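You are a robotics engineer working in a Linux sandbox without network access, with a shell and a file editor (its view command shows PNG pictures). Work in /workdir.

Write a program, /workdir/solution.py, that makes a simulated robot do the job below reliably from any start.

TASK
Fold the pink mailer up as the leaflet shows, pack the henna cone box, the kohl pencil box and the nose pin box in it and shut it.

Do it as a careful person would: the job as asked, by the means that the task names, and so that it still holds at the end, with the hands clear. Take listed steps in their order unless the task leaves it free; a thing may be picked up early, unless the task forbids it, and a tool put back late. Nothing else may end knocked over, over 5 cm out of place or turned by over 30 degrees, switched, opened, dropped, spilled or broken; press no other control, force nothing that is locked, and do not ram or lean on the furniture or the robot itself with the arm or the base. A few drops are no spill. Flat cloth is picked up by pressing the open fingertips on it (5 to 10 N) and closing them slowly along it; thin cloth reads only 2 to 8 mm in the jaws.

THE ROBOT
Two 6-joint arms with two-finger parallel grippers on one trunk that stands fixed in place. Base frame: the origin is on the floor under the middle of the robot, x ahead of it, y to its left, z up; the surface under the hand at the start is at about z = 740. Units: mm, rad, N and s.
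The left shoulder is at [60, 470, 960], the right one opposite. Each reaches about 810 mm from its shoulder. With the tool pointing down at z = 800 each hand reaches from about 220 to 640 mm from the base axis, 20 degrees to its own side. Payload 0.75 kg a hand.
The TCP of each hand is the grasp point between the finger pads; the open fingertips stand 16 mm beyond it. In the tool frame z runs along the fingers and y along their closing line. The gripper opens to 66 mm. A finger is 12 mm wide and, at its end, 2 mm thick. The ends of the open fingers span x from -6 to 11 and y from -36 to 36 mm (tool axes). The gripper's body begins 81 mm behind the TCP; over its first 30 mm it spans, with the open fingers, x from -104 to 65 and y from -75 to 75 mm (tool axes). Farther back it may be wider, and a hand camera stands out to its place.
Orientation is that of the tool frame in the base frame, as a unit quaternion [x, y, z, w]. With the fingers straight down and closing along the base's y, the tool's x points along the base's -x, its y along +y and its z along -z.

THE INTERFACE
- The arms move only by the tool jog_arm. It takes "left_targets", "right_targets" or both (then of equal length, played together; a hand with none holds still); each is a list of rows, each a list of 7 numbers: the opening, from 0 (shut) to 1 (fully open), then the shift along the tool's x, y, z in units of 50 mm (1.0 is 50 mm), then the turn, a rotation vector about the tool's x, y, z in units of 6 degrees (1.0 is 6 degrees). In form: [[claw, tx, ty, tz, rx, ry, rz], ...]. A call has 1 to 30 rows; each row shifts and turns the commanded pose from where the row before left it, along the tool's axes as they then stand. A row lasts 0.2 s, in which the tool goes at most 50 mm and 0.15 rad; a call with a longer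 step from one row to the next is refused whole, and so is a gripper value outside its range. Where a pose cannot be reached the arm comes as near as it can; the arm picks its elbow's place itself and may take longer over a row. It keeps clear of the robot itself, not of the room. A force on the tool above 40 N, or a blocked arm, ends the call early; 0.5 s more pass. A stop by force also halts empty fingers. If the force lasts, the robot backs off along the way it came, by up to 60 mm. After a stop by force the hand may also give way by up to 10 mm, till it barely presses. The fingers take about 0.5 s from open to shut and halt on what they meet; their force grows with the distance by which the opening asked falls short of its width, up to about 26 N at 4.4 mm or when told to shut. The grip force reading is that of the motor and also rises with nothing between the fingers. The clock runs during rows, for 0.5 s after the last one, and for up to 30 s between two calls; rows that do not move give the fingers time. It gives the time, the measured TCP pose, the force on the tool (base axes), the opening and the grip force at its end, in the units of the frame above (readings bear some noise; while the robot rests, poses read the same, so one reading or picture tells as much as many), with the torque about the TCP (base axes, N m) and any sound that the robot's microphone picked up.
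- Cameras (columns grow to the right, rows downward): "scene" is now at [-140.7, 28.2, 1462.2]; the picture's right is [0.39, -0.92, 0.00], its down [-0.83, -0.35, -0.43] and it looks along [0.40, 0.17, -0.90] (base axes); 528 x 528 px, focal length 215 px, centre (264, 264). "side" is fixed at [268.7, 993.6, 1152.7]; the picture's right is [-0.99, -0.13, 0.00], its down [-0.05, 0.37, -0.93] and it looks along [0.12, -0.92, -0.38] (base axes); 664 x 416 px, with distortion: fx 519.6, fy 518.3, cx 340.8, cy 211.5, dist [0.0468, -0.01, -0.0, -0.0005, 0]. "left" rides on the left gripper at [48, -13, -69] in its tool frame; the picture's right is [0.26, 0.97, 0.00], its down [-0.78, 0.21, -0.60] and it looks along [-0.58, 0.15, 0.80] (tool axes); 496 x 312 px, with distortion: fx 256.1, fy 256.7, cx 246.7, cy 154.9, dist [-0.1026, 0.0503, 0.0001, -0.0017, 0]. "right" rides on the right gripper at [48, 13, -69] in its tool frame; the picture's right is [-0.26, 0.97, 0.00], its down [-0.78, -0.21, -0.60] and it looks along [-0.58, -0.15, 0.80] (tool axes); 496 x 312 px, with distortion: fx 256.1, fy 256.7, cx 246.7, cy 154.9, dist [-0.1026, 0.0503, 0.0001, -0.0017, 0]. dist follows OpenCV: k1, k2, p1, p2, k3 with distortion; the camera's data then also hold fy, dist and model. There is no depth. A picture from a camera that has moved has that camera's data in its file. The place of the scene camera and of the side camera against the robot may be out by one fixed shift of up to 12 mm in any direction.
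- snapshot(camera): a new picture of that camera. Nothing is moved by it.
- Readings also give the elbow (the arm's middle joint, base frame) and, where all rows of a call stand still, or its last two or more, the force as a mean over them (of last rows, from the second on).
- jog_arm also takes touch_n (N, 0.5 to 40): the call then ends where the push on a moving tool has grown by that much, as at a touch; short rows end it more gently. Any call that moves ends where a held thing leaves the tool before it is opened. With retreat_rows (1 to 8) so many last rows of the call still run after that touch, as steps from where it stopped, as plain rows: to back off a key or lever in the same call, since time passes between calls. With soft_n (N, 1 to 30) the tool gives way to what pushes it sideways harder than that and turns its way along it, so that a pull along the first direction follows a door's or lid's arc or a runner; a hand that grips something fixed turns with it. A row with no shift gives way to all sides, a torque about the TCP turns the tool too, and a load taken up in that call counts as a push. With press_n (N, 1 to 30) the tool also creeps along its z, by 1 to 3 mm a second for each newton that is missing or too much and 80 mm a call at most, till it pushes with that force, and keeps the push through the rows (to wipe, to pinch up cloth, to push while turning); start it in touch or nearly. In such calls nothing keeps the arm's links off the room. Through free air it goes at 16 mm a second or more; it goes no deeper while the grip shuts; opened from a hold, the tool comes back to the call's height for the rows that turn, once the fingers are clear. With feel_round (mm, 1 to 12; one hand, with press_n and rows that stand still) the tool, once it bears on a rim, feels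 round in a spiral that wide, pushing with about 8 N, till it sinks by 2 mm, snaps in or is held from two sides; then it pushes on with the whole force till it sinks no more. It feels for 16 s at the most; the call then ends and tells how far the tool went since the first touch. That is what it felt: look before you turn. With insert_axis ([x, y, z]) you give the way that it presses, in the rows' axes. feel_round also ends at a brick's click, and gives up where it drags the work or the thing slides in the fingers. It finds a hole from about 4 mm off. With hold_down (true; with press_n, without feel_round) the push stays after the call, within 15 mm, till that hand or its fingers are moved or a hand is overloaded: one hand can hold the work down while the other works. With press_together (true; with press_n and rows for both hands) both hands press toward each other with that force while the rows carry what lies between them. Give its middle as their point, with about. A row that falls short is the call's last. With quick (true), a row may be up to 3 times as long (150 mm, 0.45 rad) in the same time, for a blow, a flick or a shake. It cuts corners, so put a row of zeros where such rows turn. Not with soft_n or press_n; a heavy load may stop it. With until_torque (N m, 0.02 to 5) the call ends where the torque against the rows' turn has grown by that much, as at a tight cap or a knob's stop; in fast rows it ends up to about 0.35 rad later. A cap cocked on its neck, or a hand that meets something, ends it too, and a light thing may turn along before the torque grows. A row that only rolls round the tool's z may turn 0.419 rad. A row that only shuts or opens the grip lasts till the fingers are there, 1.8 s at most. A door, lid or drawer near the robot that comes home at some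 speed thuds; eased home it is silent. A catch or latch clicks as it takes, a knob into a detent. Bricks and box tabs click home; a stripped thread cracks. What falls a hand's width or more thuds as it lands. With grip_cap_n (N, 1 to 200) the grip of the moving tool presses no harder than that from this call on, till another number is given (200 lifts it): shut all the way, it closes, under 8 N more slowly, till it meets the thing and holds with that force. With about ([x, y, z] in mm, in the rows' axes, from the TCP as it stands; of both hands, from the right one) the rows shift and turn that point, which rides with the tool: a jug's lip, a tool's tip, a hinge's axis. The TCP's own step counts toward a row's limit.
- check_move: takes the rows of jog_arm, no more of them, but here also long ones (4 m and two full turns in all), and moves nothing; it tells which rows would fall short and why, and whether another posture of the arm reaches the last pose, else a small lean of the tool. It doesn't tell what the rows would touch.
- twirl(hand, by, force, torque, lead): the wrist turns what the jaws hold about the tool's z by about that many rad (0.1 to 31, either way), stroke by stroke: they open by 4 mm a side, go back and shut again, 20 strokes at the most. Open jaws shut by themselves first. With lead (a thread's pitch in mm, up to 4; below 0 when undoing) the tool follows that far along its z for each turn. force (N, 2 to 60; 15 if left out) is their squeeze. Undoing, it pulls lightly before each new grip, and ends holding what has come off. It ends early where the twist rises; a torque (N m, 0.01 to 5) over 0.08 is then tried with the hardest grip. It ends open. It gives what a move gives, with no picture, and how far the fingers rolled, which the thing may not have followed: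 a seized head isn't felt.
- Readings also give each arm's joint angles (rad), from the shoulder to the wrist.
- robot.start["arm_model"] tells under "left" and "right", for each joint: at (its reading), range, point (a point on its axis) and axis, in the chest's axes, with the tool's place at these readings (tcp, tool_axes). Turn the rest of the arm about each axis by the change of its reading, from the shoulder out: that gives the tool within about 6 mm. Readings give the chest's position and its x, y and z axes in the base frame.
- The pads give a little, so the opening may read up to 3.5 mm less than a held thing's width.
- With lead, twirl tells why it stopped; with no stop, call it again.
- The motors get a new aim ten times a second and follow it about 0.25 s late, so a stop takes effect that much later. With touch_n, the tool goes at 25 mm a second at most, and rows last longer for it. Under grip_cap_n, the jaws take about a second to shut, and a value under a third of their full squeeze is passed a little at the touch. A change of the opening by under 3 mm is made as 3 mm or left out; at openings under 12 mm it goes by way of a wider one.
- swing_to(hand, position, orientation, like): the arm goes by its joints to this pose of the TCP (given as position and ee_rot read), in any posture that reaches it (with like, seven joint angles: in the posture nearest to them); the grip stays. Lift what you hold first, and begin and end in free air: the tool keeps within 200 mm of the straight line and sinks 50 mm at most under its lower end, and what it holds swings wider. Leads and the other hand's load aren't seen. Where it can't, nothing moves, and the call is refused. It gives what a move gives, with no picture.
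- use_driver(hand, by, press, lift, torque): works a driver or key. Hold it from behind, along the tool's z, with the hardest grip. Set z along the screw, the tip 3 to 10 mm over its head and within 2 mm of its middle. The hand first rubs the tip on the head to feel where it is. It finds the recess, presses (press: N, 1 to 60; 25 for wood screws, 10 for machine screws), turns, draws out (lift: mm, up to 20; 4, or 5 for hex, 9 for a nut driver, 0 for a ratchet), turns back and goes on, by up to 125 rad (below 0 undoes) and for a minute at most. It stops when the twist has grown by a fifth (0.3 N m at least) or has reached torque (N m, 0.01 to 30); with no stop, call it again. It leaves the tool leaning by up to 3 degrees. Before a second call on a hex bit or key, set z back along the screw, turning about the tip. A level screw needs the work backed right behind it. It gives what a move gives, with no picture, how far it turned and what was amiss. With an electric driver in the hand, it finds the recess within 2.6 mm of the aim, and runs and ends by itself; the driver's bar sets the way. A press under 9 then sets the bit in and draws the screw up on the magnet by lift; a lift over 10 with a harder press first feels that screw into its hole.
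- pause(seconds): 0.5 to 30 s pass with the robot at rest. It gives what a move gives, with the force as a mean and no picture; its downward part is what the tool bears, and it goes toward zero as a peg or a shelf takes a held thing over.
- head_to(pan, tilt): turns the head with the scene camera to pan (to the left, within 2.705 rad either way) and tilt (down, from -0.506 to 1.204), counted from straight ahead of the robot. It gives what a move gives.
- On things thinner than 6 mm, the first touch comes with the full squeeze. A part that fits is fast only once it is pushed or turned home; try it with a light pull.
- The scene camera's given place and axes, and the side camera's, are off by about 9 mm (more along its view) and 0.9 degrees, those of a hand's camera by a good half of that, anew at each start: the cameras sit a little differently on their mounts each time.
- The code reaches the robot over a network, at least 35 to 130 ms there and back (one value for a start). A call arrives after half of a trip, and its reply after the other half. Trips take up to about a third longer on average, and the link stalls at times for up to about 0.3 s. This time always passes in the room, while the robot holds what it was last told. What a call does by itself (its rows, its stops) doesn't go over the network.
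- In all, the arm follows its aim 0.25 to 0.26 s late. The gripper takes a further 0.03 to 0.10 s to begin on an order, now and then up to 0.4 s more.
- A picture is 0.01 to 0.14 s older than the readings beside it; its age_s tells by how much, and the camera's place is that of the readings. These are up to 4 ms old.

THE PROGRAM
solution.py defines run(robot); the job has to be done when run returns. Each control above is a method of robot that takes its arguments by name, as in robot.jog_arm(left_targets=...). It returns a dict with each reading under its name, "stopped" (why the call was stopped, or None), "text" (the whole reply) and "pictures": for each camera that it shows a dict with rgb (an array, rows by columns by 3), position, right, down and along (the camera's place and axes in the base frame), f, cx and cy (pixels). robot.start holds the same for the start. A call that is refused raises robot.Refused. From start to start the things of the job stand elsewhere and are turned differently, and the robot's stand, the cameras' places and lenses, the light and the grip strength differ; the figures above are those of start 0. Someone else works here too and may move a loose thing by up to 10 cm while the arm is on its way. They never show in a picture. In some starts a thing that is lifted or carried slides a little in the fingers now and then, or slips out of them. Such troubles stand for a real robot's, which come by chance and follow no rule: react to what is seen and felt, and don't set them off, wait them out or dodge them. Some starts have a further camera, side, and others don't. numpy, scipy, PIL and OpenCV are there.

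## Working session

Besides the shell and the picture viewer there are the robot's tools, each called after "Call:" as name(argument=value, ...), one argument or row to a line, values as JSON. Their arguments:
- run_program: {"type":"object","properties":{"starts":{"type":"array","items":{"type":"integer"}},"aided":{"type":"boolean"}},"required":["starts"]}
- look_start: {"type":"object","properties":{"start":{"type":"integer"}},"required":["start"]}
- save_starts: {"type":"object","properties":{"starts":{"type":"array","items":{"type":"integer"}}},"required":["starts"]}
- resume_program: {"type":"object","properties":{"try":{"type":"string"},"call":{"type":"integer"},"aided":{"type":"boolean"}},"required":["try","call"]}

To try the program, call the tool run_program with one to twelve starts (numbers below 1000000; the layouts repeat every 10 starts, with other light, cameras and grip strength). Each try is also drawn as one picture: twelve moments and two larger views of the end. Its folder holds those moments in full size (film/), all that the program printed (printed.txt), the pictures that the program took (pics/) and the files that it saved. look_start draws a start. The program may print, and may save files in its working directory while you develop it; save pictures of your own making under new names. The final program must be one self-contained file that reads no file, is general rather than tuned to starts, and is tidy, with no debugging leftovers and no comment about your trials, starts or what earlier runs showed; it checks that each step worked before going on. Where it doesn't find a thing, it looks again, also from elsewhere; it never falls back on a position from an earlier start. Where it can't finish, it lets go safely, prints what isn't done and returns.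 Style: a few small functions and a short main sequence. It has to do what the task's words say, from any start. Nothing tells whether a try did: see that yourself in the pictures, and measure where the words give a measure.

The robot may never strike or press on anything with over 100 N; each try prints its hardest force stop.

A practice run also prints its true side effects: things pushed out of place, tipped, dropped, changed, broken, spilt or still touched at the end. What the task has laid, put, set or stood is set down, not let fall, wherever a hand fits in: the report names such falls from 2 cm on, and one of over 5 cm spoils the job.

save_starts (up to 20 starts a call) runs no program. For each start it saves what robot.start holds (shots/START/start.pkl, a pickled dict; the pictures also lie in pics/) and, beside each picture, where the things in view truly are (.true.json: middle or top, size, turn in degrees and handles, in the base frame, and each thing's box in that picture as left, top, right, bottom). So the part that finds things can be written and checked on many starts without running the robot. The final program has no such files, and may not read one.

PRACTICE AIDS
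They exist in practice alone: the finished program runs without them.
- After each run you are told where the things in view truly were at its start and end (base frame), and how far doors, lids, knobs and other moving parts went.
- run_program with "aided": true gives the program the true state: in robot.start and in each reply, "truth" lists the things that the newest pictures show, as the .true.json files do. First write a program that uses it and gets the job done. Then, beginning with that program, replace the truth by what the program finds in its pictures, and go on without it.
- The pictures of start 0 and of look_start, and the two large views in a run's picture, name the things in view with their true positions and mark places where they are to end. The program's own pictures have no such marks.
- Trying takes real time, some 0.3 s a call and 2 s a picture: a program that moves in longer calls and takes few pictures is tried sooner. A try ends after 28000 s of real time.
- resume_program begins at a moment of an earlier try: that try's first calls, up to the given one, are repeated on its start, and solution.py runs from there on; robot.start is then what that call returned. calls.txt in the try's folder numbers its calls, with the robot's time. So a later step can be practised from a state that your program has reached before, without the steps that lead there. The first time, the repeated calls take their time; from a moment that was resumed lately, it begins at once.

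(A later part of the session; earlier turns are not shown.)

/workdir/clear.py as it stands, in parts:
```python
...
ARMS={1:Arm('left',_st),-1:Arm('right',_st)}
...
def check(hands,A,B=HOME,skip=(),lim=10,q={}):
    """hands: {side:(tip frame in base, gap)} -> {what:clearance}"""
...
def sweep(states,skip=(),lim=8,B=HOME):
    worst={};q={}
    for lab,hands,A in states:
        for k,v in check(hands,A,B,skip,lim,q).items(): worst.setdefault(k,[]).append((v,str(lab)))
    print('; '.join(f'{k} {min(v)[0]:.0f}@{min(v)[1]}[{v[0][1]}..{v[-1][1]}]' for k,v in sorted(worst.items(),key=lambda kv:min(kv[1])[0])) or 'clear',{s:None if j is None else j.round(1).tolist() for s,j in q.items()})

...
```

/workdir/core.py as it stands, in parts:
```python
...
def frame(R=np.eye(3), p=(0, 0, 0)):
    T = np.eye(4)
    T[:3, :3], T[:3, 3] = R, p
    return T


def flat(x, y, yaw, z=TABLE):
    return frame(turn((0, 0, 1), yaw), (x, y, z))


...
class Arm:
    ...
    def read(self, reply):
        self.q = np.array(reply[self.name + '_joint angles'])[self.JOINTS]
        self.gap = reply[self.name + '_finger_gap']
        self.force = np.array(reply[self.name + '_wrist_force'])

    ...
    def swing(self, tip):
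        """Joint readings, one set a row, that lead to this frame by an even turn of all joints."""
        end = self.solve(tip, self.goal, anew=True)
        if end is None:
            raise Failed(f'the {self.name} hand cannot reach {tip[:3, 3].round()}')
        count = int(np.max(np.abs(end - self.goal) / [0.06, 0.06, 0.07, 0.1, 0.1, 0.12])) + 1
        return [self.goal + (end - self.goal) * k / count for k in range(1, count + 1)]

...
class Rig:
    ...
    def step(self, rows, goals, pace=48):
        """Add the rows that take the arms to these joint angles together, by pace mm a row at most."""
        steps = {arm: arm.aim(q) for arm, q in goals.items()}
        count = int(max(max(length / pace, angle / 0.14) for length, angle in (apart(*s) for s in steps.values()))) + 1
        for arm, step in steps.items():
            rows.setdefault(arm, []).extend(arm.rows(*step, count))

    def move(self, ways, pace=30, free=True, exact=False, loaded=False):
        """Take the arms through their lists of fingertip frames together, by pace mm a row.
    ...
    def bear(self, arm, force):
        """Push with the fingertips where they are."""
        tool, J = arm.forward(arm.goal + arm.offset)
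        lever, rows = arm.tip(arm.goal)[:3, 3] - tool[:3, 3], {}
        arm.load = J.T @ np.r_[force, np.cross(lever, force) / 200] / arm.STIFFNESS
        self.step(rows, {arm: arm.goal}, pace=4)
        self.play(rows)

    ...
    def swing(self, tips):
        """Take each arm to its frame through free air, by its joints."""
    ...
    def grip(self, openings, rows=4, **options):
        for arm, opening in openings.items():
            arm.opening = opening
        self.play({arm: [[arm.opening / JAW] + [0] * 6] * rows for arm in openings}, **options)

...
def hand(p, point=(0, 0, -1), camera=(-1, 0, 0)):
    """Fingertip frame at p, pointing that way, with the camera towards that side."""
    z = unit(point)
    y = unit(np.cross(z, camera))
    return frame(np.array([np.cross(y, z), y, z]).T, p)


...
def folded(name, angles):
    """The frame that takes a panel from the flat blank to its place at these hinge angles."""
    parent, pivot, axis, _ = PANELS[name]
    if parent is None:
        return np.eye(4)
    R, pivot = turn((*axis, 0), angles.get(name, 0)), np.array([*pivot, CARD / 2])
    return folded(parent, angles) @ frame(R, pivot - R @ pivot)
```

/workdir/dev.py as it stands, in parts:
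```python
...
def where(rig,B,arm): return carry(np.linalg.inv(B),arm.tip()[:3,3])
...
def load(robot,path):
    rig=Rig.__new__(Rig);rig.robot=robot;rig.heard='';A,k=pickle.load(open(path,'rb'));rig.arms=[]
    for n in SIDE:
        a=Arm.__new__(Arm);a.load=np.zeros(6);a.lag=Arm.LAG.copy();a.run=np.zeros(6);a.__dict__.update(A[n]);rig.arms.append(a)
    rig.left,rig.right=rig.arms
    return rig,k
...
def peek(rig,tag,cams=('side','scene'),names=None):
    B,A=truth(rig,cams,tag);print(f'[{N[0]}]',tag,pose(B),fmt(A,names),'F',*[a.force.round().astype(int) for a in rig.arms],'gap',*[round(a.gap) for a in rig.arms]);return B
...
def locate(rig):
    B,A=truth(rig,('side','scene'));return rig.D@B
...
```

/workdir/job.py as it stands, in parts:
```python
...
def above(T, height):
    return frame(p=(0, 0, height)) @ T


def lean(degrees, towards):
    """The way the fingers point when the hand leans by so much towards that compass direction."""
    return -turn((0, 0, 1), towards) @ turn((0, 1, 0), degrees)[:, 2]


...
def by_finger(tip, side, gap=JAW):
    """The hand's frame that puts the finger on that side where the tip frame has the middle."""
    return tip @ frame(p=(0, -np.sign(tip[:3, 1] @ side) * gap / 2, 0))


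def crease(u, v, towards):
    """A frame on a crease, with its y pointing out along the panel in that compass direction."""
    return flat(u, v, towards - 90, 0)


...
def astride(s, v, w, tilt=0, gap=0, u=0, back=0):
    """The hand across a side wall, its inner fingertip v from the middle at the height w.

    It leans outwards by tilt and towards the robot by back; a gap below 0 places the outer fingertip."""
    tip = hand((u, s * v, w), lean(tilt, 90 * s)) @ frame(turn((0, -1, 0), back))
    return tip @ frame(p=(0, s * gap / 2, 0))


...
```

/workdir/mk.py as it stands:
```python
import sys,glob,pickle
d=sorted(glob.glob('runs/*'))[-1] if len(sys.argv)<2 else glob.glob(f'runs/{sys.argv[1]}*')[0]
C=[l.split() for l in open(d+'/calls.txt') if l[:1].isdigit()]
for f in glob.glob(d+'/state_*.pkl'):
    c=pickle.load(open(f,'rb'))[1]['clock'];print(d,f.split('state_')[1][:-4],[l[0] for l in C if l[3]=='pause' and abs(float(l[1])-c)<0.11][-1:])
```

Call:
resume_program(
  try="054_start16",
  call=451,
  aided=true,
)

```text
start 16: the program ran to its end; ended at 948 s after 175 calls; force stops 0; side effects: none; picture: runs/055_start16/film.png
truly, at the start (base frame, mm): pink mailer middle [330.0, 42.0, 741.0], turned -94.0 degrees; henna cone box middle [614.0, 385.0, 749.0], turned -178.0 degrees; pink mailer inside top [334.0, 42.0, 743.0], turned -94.0 degrees; kohl pencil box middle [559.0, -178.0, 748.0], turned -93.0 degrees; nose pin box middle [668.0, -114.0, 749.0], turned 90.0 degrees; pink mailer left outer wall middle [339.0, 172.0, 741.0], turned to -0.0 degrees (shut 90.0, open 0.0); pink mailer left wall top middle [341.0, 207.0, 741.0], turned to 0.0 degrees (shut 90.0, open 0.0); pink mailer left front ear middle [252.0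, 168.0, 741.0], turned to -0.0 degrees (shut 90.0, open 0.0); pink mailer left inner wall middle [343.0, 241.0, 741.0], turned to 0.0 degrees (shut 90.0, open 0.0); pink mailer left back ear middle [424.0, 157.0, 741.0], turned to 0.0 degrees (shut 90.0, open 0.0); pink mailer front wall middle [243.0, 48.0, 741.0], turned to -0.0 degrees (shut 90.0, open 0.0); pink mailer right outer wall middle [322.0, -87.0, 741.0], turned to -0.0 degrees (shut 90.0, open 0.0); pink mailer right front ear middle [236.0, -72.0, 741.0], turned to -0.0 degrees (shut 90.0, open 0.0); pink mailer right wall top middle [320.0, -122.0, 741.0], turned to 0.0 degrees (shut 90.0, open 0.0); pink mailer right inner wall middle [317.0, -156.0, 741.0], turned to 0.0 degrees (shut 90.0, open 0.0); pink mailer back wall middle [418.0, 37.0, 741.0], turned to -0.0 degrees (shut 90.0, open 0.0)
truly, at the end (base frame, mm): pink mailer middle [361.0, 19.0, 741.0], turned -92.0 degrees; henna cone box middle [614.0, 385.0, 749.0], turned -178.0 degrees; pink mailer inside top [365.0, 19.0, 743.0], turned -92.0 degrees; kohl pencil box middle [272.0, -388.0, 748.0], turned 90.0 degrees; nose pin box middle [668.0, -114.0, 749.0], turned 90.0 degrees; scrap tray middle [423.0, -320.0, 751.0], turned -90.0 degrees; pink mailer left lid wing middle [467.0, 125.0, 838.0], turned to 0.1 degrees (shut 90.0, open 0.0); pink mailer left wall top middle [365.0, 114.0, 805.0], turned to 76.3 degrees (shut 90.0, open 0.0); pink mailer right lid wing middle [458.0, -95.0, 838.0], turned to 0.1 degrees (shut 90.0, open 0.0); pink mailer left outer wall middle [365.0, 118.0, 773.0], turned to 89.7 degrees (shut 90.0, open 0.0); pink mailer left inner wall middle [365.0, 110.0, 775.0], turned to 102.8 degrees (shut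 90.0, open 0.0); pierced copper dome middle [543.0, -350.0, 769.0], turned 90.0 degrees; pink mailer right wall top middle [357.0, -76.0, 805.0], turned to 80.1 degrees (shut 90.0, open 0.0); incense burner middle [423.0, -550.0, 771.0], turned -90.0 degrees; pink mailer right outer wall middle [356.0, -79.0, 773.0], turned to 89.6 degrees (shut 90.0, open 0.0); pink mailer right inner wall middle [357.0, -72.0, 775.0], turned to 99.1 degrees (shut 90.0, open 0.0)
truly, parts that move: pink mailer left outer wall turns from 90 (shut) to 0 (open) degrees: -0 at the start, -0 to 90.5 on the way, 89.7 at the end; pink mailer left wall top turns from 90 (shut) to 0 (open) degrees: 0 at the start, 0 to 79.5 on the way, 76.3 at the end; pink mailer left front ear turns from 90 (shut) to 0 (open) degrees: -0 at the start, -0 to 90.1 on the way, 89.5 at the end; pink mailer left inner wall turns from 90 (shut) to 0 (open) degrees: 0 at the start, 0 to 138.6 on the way, 102.8 at the end; pink mailer left back ear turns from 90 (shut) to 0 (open) degrees: 0 at the start, 0 to 90.6 on the way, 89.5 at the end; pink mailer front wall turns from 90 (shut) to 0 (open) degrees: -0 at the start, -0 to 89.1 on the way, 89.1 at the end; pink mailer right outer wall turns from 90 (shut) to 0 (open) degrees: -0 at the start, -0 to 90.5 on the way, 89.6 at the end; pink mailer right front ear turns from 90 (shut) to 0 (open) degrees: -0 at the start, -0 to 90 on the way, 90 at the end
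[1] press20 [359.   13.   -4.5] Lt=61 Li=119 Lo=90 front=85 back=87 F [ 3 -3  1] [-1  0 15] gap 8 0
[2] press28 [358.7  13.   -4.7] Lt=61 Li=119 Lo=90 front=85 back=87 F [ 3 -3  0] [ 3  3 20] gap 8 0
[3] press34 [358.6  13.   -4.7] Lt=62 Li=118 Lo=90 front=85 back=87 F [ 2 -3 -2] [ 4  3 25] gap 8 0
[4] press40 [358.4  12.8  -4.6] Lt=67 Li=113 Lo=90 front=85 back=82 F [ 4 -4 -6] [ 3  9 28] gap 9 0
[5] press45 [358.3  12.9  -4.6] Lt=68 Li=112 Lo=90 front=85 back=82 F [ 5 -4 -7] [ 4  6 30] gap 9 0
[6] press50 [358.3  13.   -4.7] Lt=71 Li=109 Lo=90 front=85 back=82 F [ 3 -5 -8] [ 4  7 35] gap 9 0

[-10.6  95.   31.9]
[7] == press_l [357.2  13.8  -5. ] Li=101 Lo=90 Lt=80 front=88 lid=-52 back=86 Rbe=90 Rfe=81 F [0 0 0] [ 4  4 -3] gap 8 0
lift -2 [39.8, 21.4, 0.0] 0.0 [-0.3 -1.6 -3.5]
lift -2 [45.2, 38.1, 38.4, 36.4, 27.9, 0.0] 0.0 [ 0.2 -0.8 -1.7]
lift -2 [38.4, 22.8, 14.3, 10.5, 6.8, 3.1] 3.4 [ 0.4  1.5 -2.9]
[8] over [361.6  17.1  -3.8] Li=102 Lo=90 Lt=78 Ri=112 Rt=15 Ro=90 Rbe=90 back=86 front=88 lid=-52 F [1 0 2] [-4 -4  3] gap 8 28
[9] == crease_r [361.7  17.1  -3.8] Li=102 Lo=90 Lt=78 Ri=64 front=88 Rt=6 back=86 Rbe=90 Ro=49 F [1 0 4] [ 0  0 -3] gap 8 28
slip 2
[10] close12 [361.9  17.7  -3.6] Ri=127 Rt=12 Ro=90 Rbe=90 front=88 back=86 F [-4  9 16] [ 2  2 -1] gap 8 35
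[11] close14 [363.1  19.1  -3.5] Ri=140 Rt=12 Ro=90 Rbe=90 front=88 back=86 F [-3  8 16] [-4 -9  7] gap 8 24
[12] close16 [363.5  19.2  -3.3] Ri=134 Rt=27 Ro=90 Rbe=90 front=88 back=86 F [-4  8 19] [1 8 4] gap 8 18
[13] == close_r [363.5  19.2  -3.3] Li=103 Lo=90 Ri=130 Lt=78 Rt=39 Ro=90 Rbe=90 front=88 back=86 F [-3  9 16] [0 1 3] gap 8 14
[14] press20 [363.7  19.1  -3. ] Rt=61 Ri=118 Ro=90 front=88 back=86 F [-1  0 16] [4 6 4] gap 0 8
[15] press28 [363.3  18.9  -2.9] Rt=64 Ri=116 Ro=90 front=88 back=86 F [ 0 -1 20] [5 7 2] gap 0 8
[16] press34 [363.1  18.8  -3. ] Rt=66 Ri=114 Ro=90 front=88 back=86 F [ 1 -2 23] [5 8 0] gap 0 8
[17] press40 [362.6  18.7  -2.7] Rt=81 Ri=100 Ro=90 back=88 front=89 F [ 2 -3 28] [5 8 0] gap 0 9
heard: click, click
[18] == press_r [360.7  19.2  -2.5] Lt=76 Lo=90 Li=103 Rt=80 Ro=90 Ri=99 F [ 4 -2  0] [4 3 0] gap 0 30
```

```bash
cd /workdir && python3 mk.py
python3 - <<'E'
from clear import *
L=pickle.load(open('runs/055_start16/log.pkl','rb'));R=ARMS[-1]
st=pickle.load(open('runs/055_start16/state_press_l.pkl','rb'));R.offset=st[0]['right']['offset'];D=st[1]['D']
B=D@flat(358.4,12.9,-4.6)
E={(w+' ear',t):90 for w in ('front','back') for t in (1,-1)}
A={'front':85,'back':87,'lid':-54,**E,('outer',1):90,('inner',1):118,('top',1):62}
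for i,(name,cmd,q,goal,sense,F,Tq,J) in enumerate(L[:22]):
    if name=='right' and F[2]>10:
        T=np.linalg.inv(B)@R.tip(q);print(T[:3,3],np.round(T[:3,2]*100),np.round(T[:3,0]*100),F,{k:round(v) for k,v in check({-1:(R.tip(q),0)},A,B,('tip','Rfin+/L','Rfin-/L'),12,{}).items()})
E
```

```text
runs/055_start16 close_r ['591']
runs/055_start16 crease_r ['558']
runs/055_start16 press_l ['489']
runs/055_start16 press_r ['624']
[ 17.3 101.6  68.7] [  0.  91. -42.] [100.   0.   1.] [-1.4  0.3 15.4] {'Rcam/lid': 4}
[ 17.5 101.5  68.4] [  0.  91. -42.] [100.  -0.   1.] [ 2.7  3.1 20.5] {'Rcam/lid': 4}
[ 17.8 101.3  68.3] [  1.  91. -42.] [100.  -0.   1.] [ 3.8  3.1 24.6] {'Rcam/lid': 4}
[ 16.7 100.6  67.9] [  0.  91. -42.] [100.   0.   1.] [ 2.9  9.4 27.7] {'Rcam/lid': 4}
[ 17.  100.8  68.2] [  0.  91. -42.] [100.   0.   1.] [ 4.1  5.9 30.1] {'Rcam/lid': 4}
[ 17.1 100.2  67.2] [  0.  91. -43.] [100.  -0.   1.] [ 4.5  6.7 34.9] {'Rcam/lid': 3}
```

View /workdir/runs/055_start16/s004_press40_side.jpg

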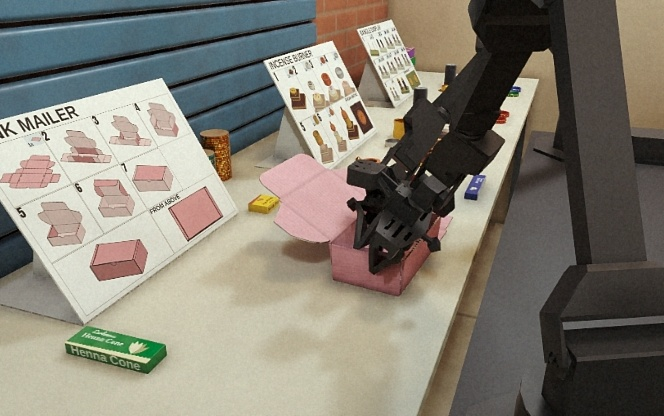

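```bash
cd /workdir
python3 - <<'E'
c=open('core.py').read()
c=c.replace("""/ arm.STIFFNESS
        self.step(rows, {arm: arm.goal}, pace=4)""","""/ arm.STIFFNESS
        arm.sense = np.where(np.abs(arm.load) > 0.002, np.sign(arm.load), arm.sense)
        self.step(rows, {arm: arm.goal}, pace=4)""")
open('core.py','w').write(c)
s=open('job.py').read()
s+='''

def hold_side(rig, arm):
    """Pinch a finished side wall and press it down on the table."""
    tip = rig.locate() @ astride(arm.side, 95, 36, u=-11, back=30)
    rig.grip({arm: 34}, rows=1, grip_cap_n=200)
    rig.swing({arm: above(tip, 70)})
    rig.move({arm: [above(tip, 40), tip]}, pace=12)
    rig.grip({arm: 0}, rows=3)
    rig.bear(arm, (0, 0, -14))


def wing_keys(s):
    """Frames and openings, on the flat blank, that fold a wing over from the side."""
    keys = [(70, -18, 12, 0), (43, -14, 12, 0), (42, 10, 12, 16), (36, 28, 8, 36), (22, 42, 4, 50), (2, 44, 0, 52),
            (-14, 42, 0, 47), (-34, 36, 0, 38), (-56, 26, 0, 26)]
    M = crease(186, 86.9 * s, 90 * s)
    return [(M @ by_finger(hand((0, y, z), lean(90 - tilt, 90), (-s, 0, 0)), (0, 0, 1), gap), gap)
            for y, z, tilt, gap in keys]


def fold_wing(rig, arm):
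    lid = rig.locate() @ folded('lid', rig.A)
    keys = [(lid @ tip, gap) for tip, gap in wing_keys(arm.side)]
    rig.grip({arm: 0}, rows=1, grip_cap_n=200)
    rig.swing({arm: above(keys[0][0], 90)})
    rig.move({arm: keys[:1]})
    for key in keys[1:]:
        rig.move({arm: [key]}, pace=6, free=False)
        rig.peek('wing', names='lid back Lw Rw')
    rig.robot.pause(seconds=4)
    rig.move({arm: [(lid @ frame(p=(0, 0, 14)) @ wing_keys(arm.side)[-1][0], 60)]}, pace=8, free=False)
    rig.move({arm: [lid @ frame(p=(0, 95 * arm.side, 16)) @ wing_keys(arm.side)[-1][0]]}, pace=10)
    rig.move({arm: [above(arm.tip(arm.goal), 90)]})
'''
open('job.py','w').write(s)
E
cat > t9.py <<'E'
from clear import *
B=flat(361,19,-2)
E={(w+' ear',t):90 for w in ('front','back') for t in (1,-1)}
A={'front':88,'back':87,'lid':-52,**E,**{(n,t):90 for n in ('outer','top','inner') for t in (1,-1)}}
for s in (1,-1):
  n='LR'[s<0];o='RL'[s<0]
  lid=B@folded('lid',A)
  sweep([(a,{-s:(B@astride(-s,95,36,u=-11,back=30),9),s:(lid@T,g)},{**A,('wing',s):a}) for (T,g),a in zip(wing_keys(s),(0,0,15,40,62,87,110,135,157))],skip=('tip',o+'fin'),B=B,lim=40)
E
python3 t9.py
```

```text
Lfin+/lid 0@157[62..157]; Lfin+/Lw 0@157[0..157]; Lfin-/Lw 0@15[0..157]; Lfin+/flap 19@157[87..157]; Lcam/Lo 22@157[157..157]; Lcam/Lt 23@157[157..157]; Lfin-/lid 23@157[110..157]; Lcam/Lbe 26@157[157..157]; Lcam/back 27@157[157..157]; Lcam/Li 28@157[157..157]; Lfin-/flap 30@157[157..157]; Lrail/table 32@0[0..0]; Lcam/lid 32@157[157..157]; Lcam/Lw 32@157[157..157]; Lrail/lid 32@157[157..157]; Lrail/Lw 32@157[157..157]; Rcam/front 38@0[0..157]; Rcam/Ro 39@0[0..157]; Rcam/Rt 39@0[0..157] {-1: [1.1, 0.6, 1.7, -0.8, 0.7, 1.7], 1: [0.5, 1.0, 1.5, 1.9, 1.3, -1.5]}
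Rfin-/lid 0@157[62..157]; Rfin-/Rw 0@157[0..157]; Rfin+/Rw 0@15[0..157]; Rfin-/flap 19@157[87..157]; Rcam/Ro 22@157[157..157]; Rcam/Rt 23@157[157..157]; Rfin+/lid 23@157[110..157]; Rcam/Rbe 26@157[157..157]; Rcam/back 27@157[157..157]; Rcam/Ri 28@157[157..157]; Rfin+/flap 30@157[157..157]; Rrail/table 32@0[0..0]; Rcam/lid 32@157[157..157]; Rcam/Rw 32@157[157..157]; Rrail/lid 32@157[157..157]; Rrail/Rw 32@157[157..157]; Lcam/front 38@0[0..157]; Lcam/Lo 39@0[0..157]; Lcam/Lt 39@0[0..157] {1: [1.1, 0.5, 1.9, -0.8, 0.6, 1.7], -1: [0.5, 0.9, 1.5, 2.0, 1.2, -1.6]}
```

```bash
cd /workdir && ls && wc -l core.py job.py dev.py clear.py
```

```text
__pycache__
ba.pkl
ba.py
cal1.py
clear.py
core.py
dev.py
exp1.py
fing.py
fing2.py
fing3.py
fitk.py
job.py
job_old4.py
job_old5.py
lay.py
lg.py
lib0.py
mk.py
montage.py
pics
runs
shots
show.py
solution.py
start0
t1.py
t2.py
t3.py
t4.py
t5.py
t6.py
t7.py
t8.py
t9.py
v
  598 core.py
  389 job.py
   95 dev.py
   64 clear.py
 1146 total
```

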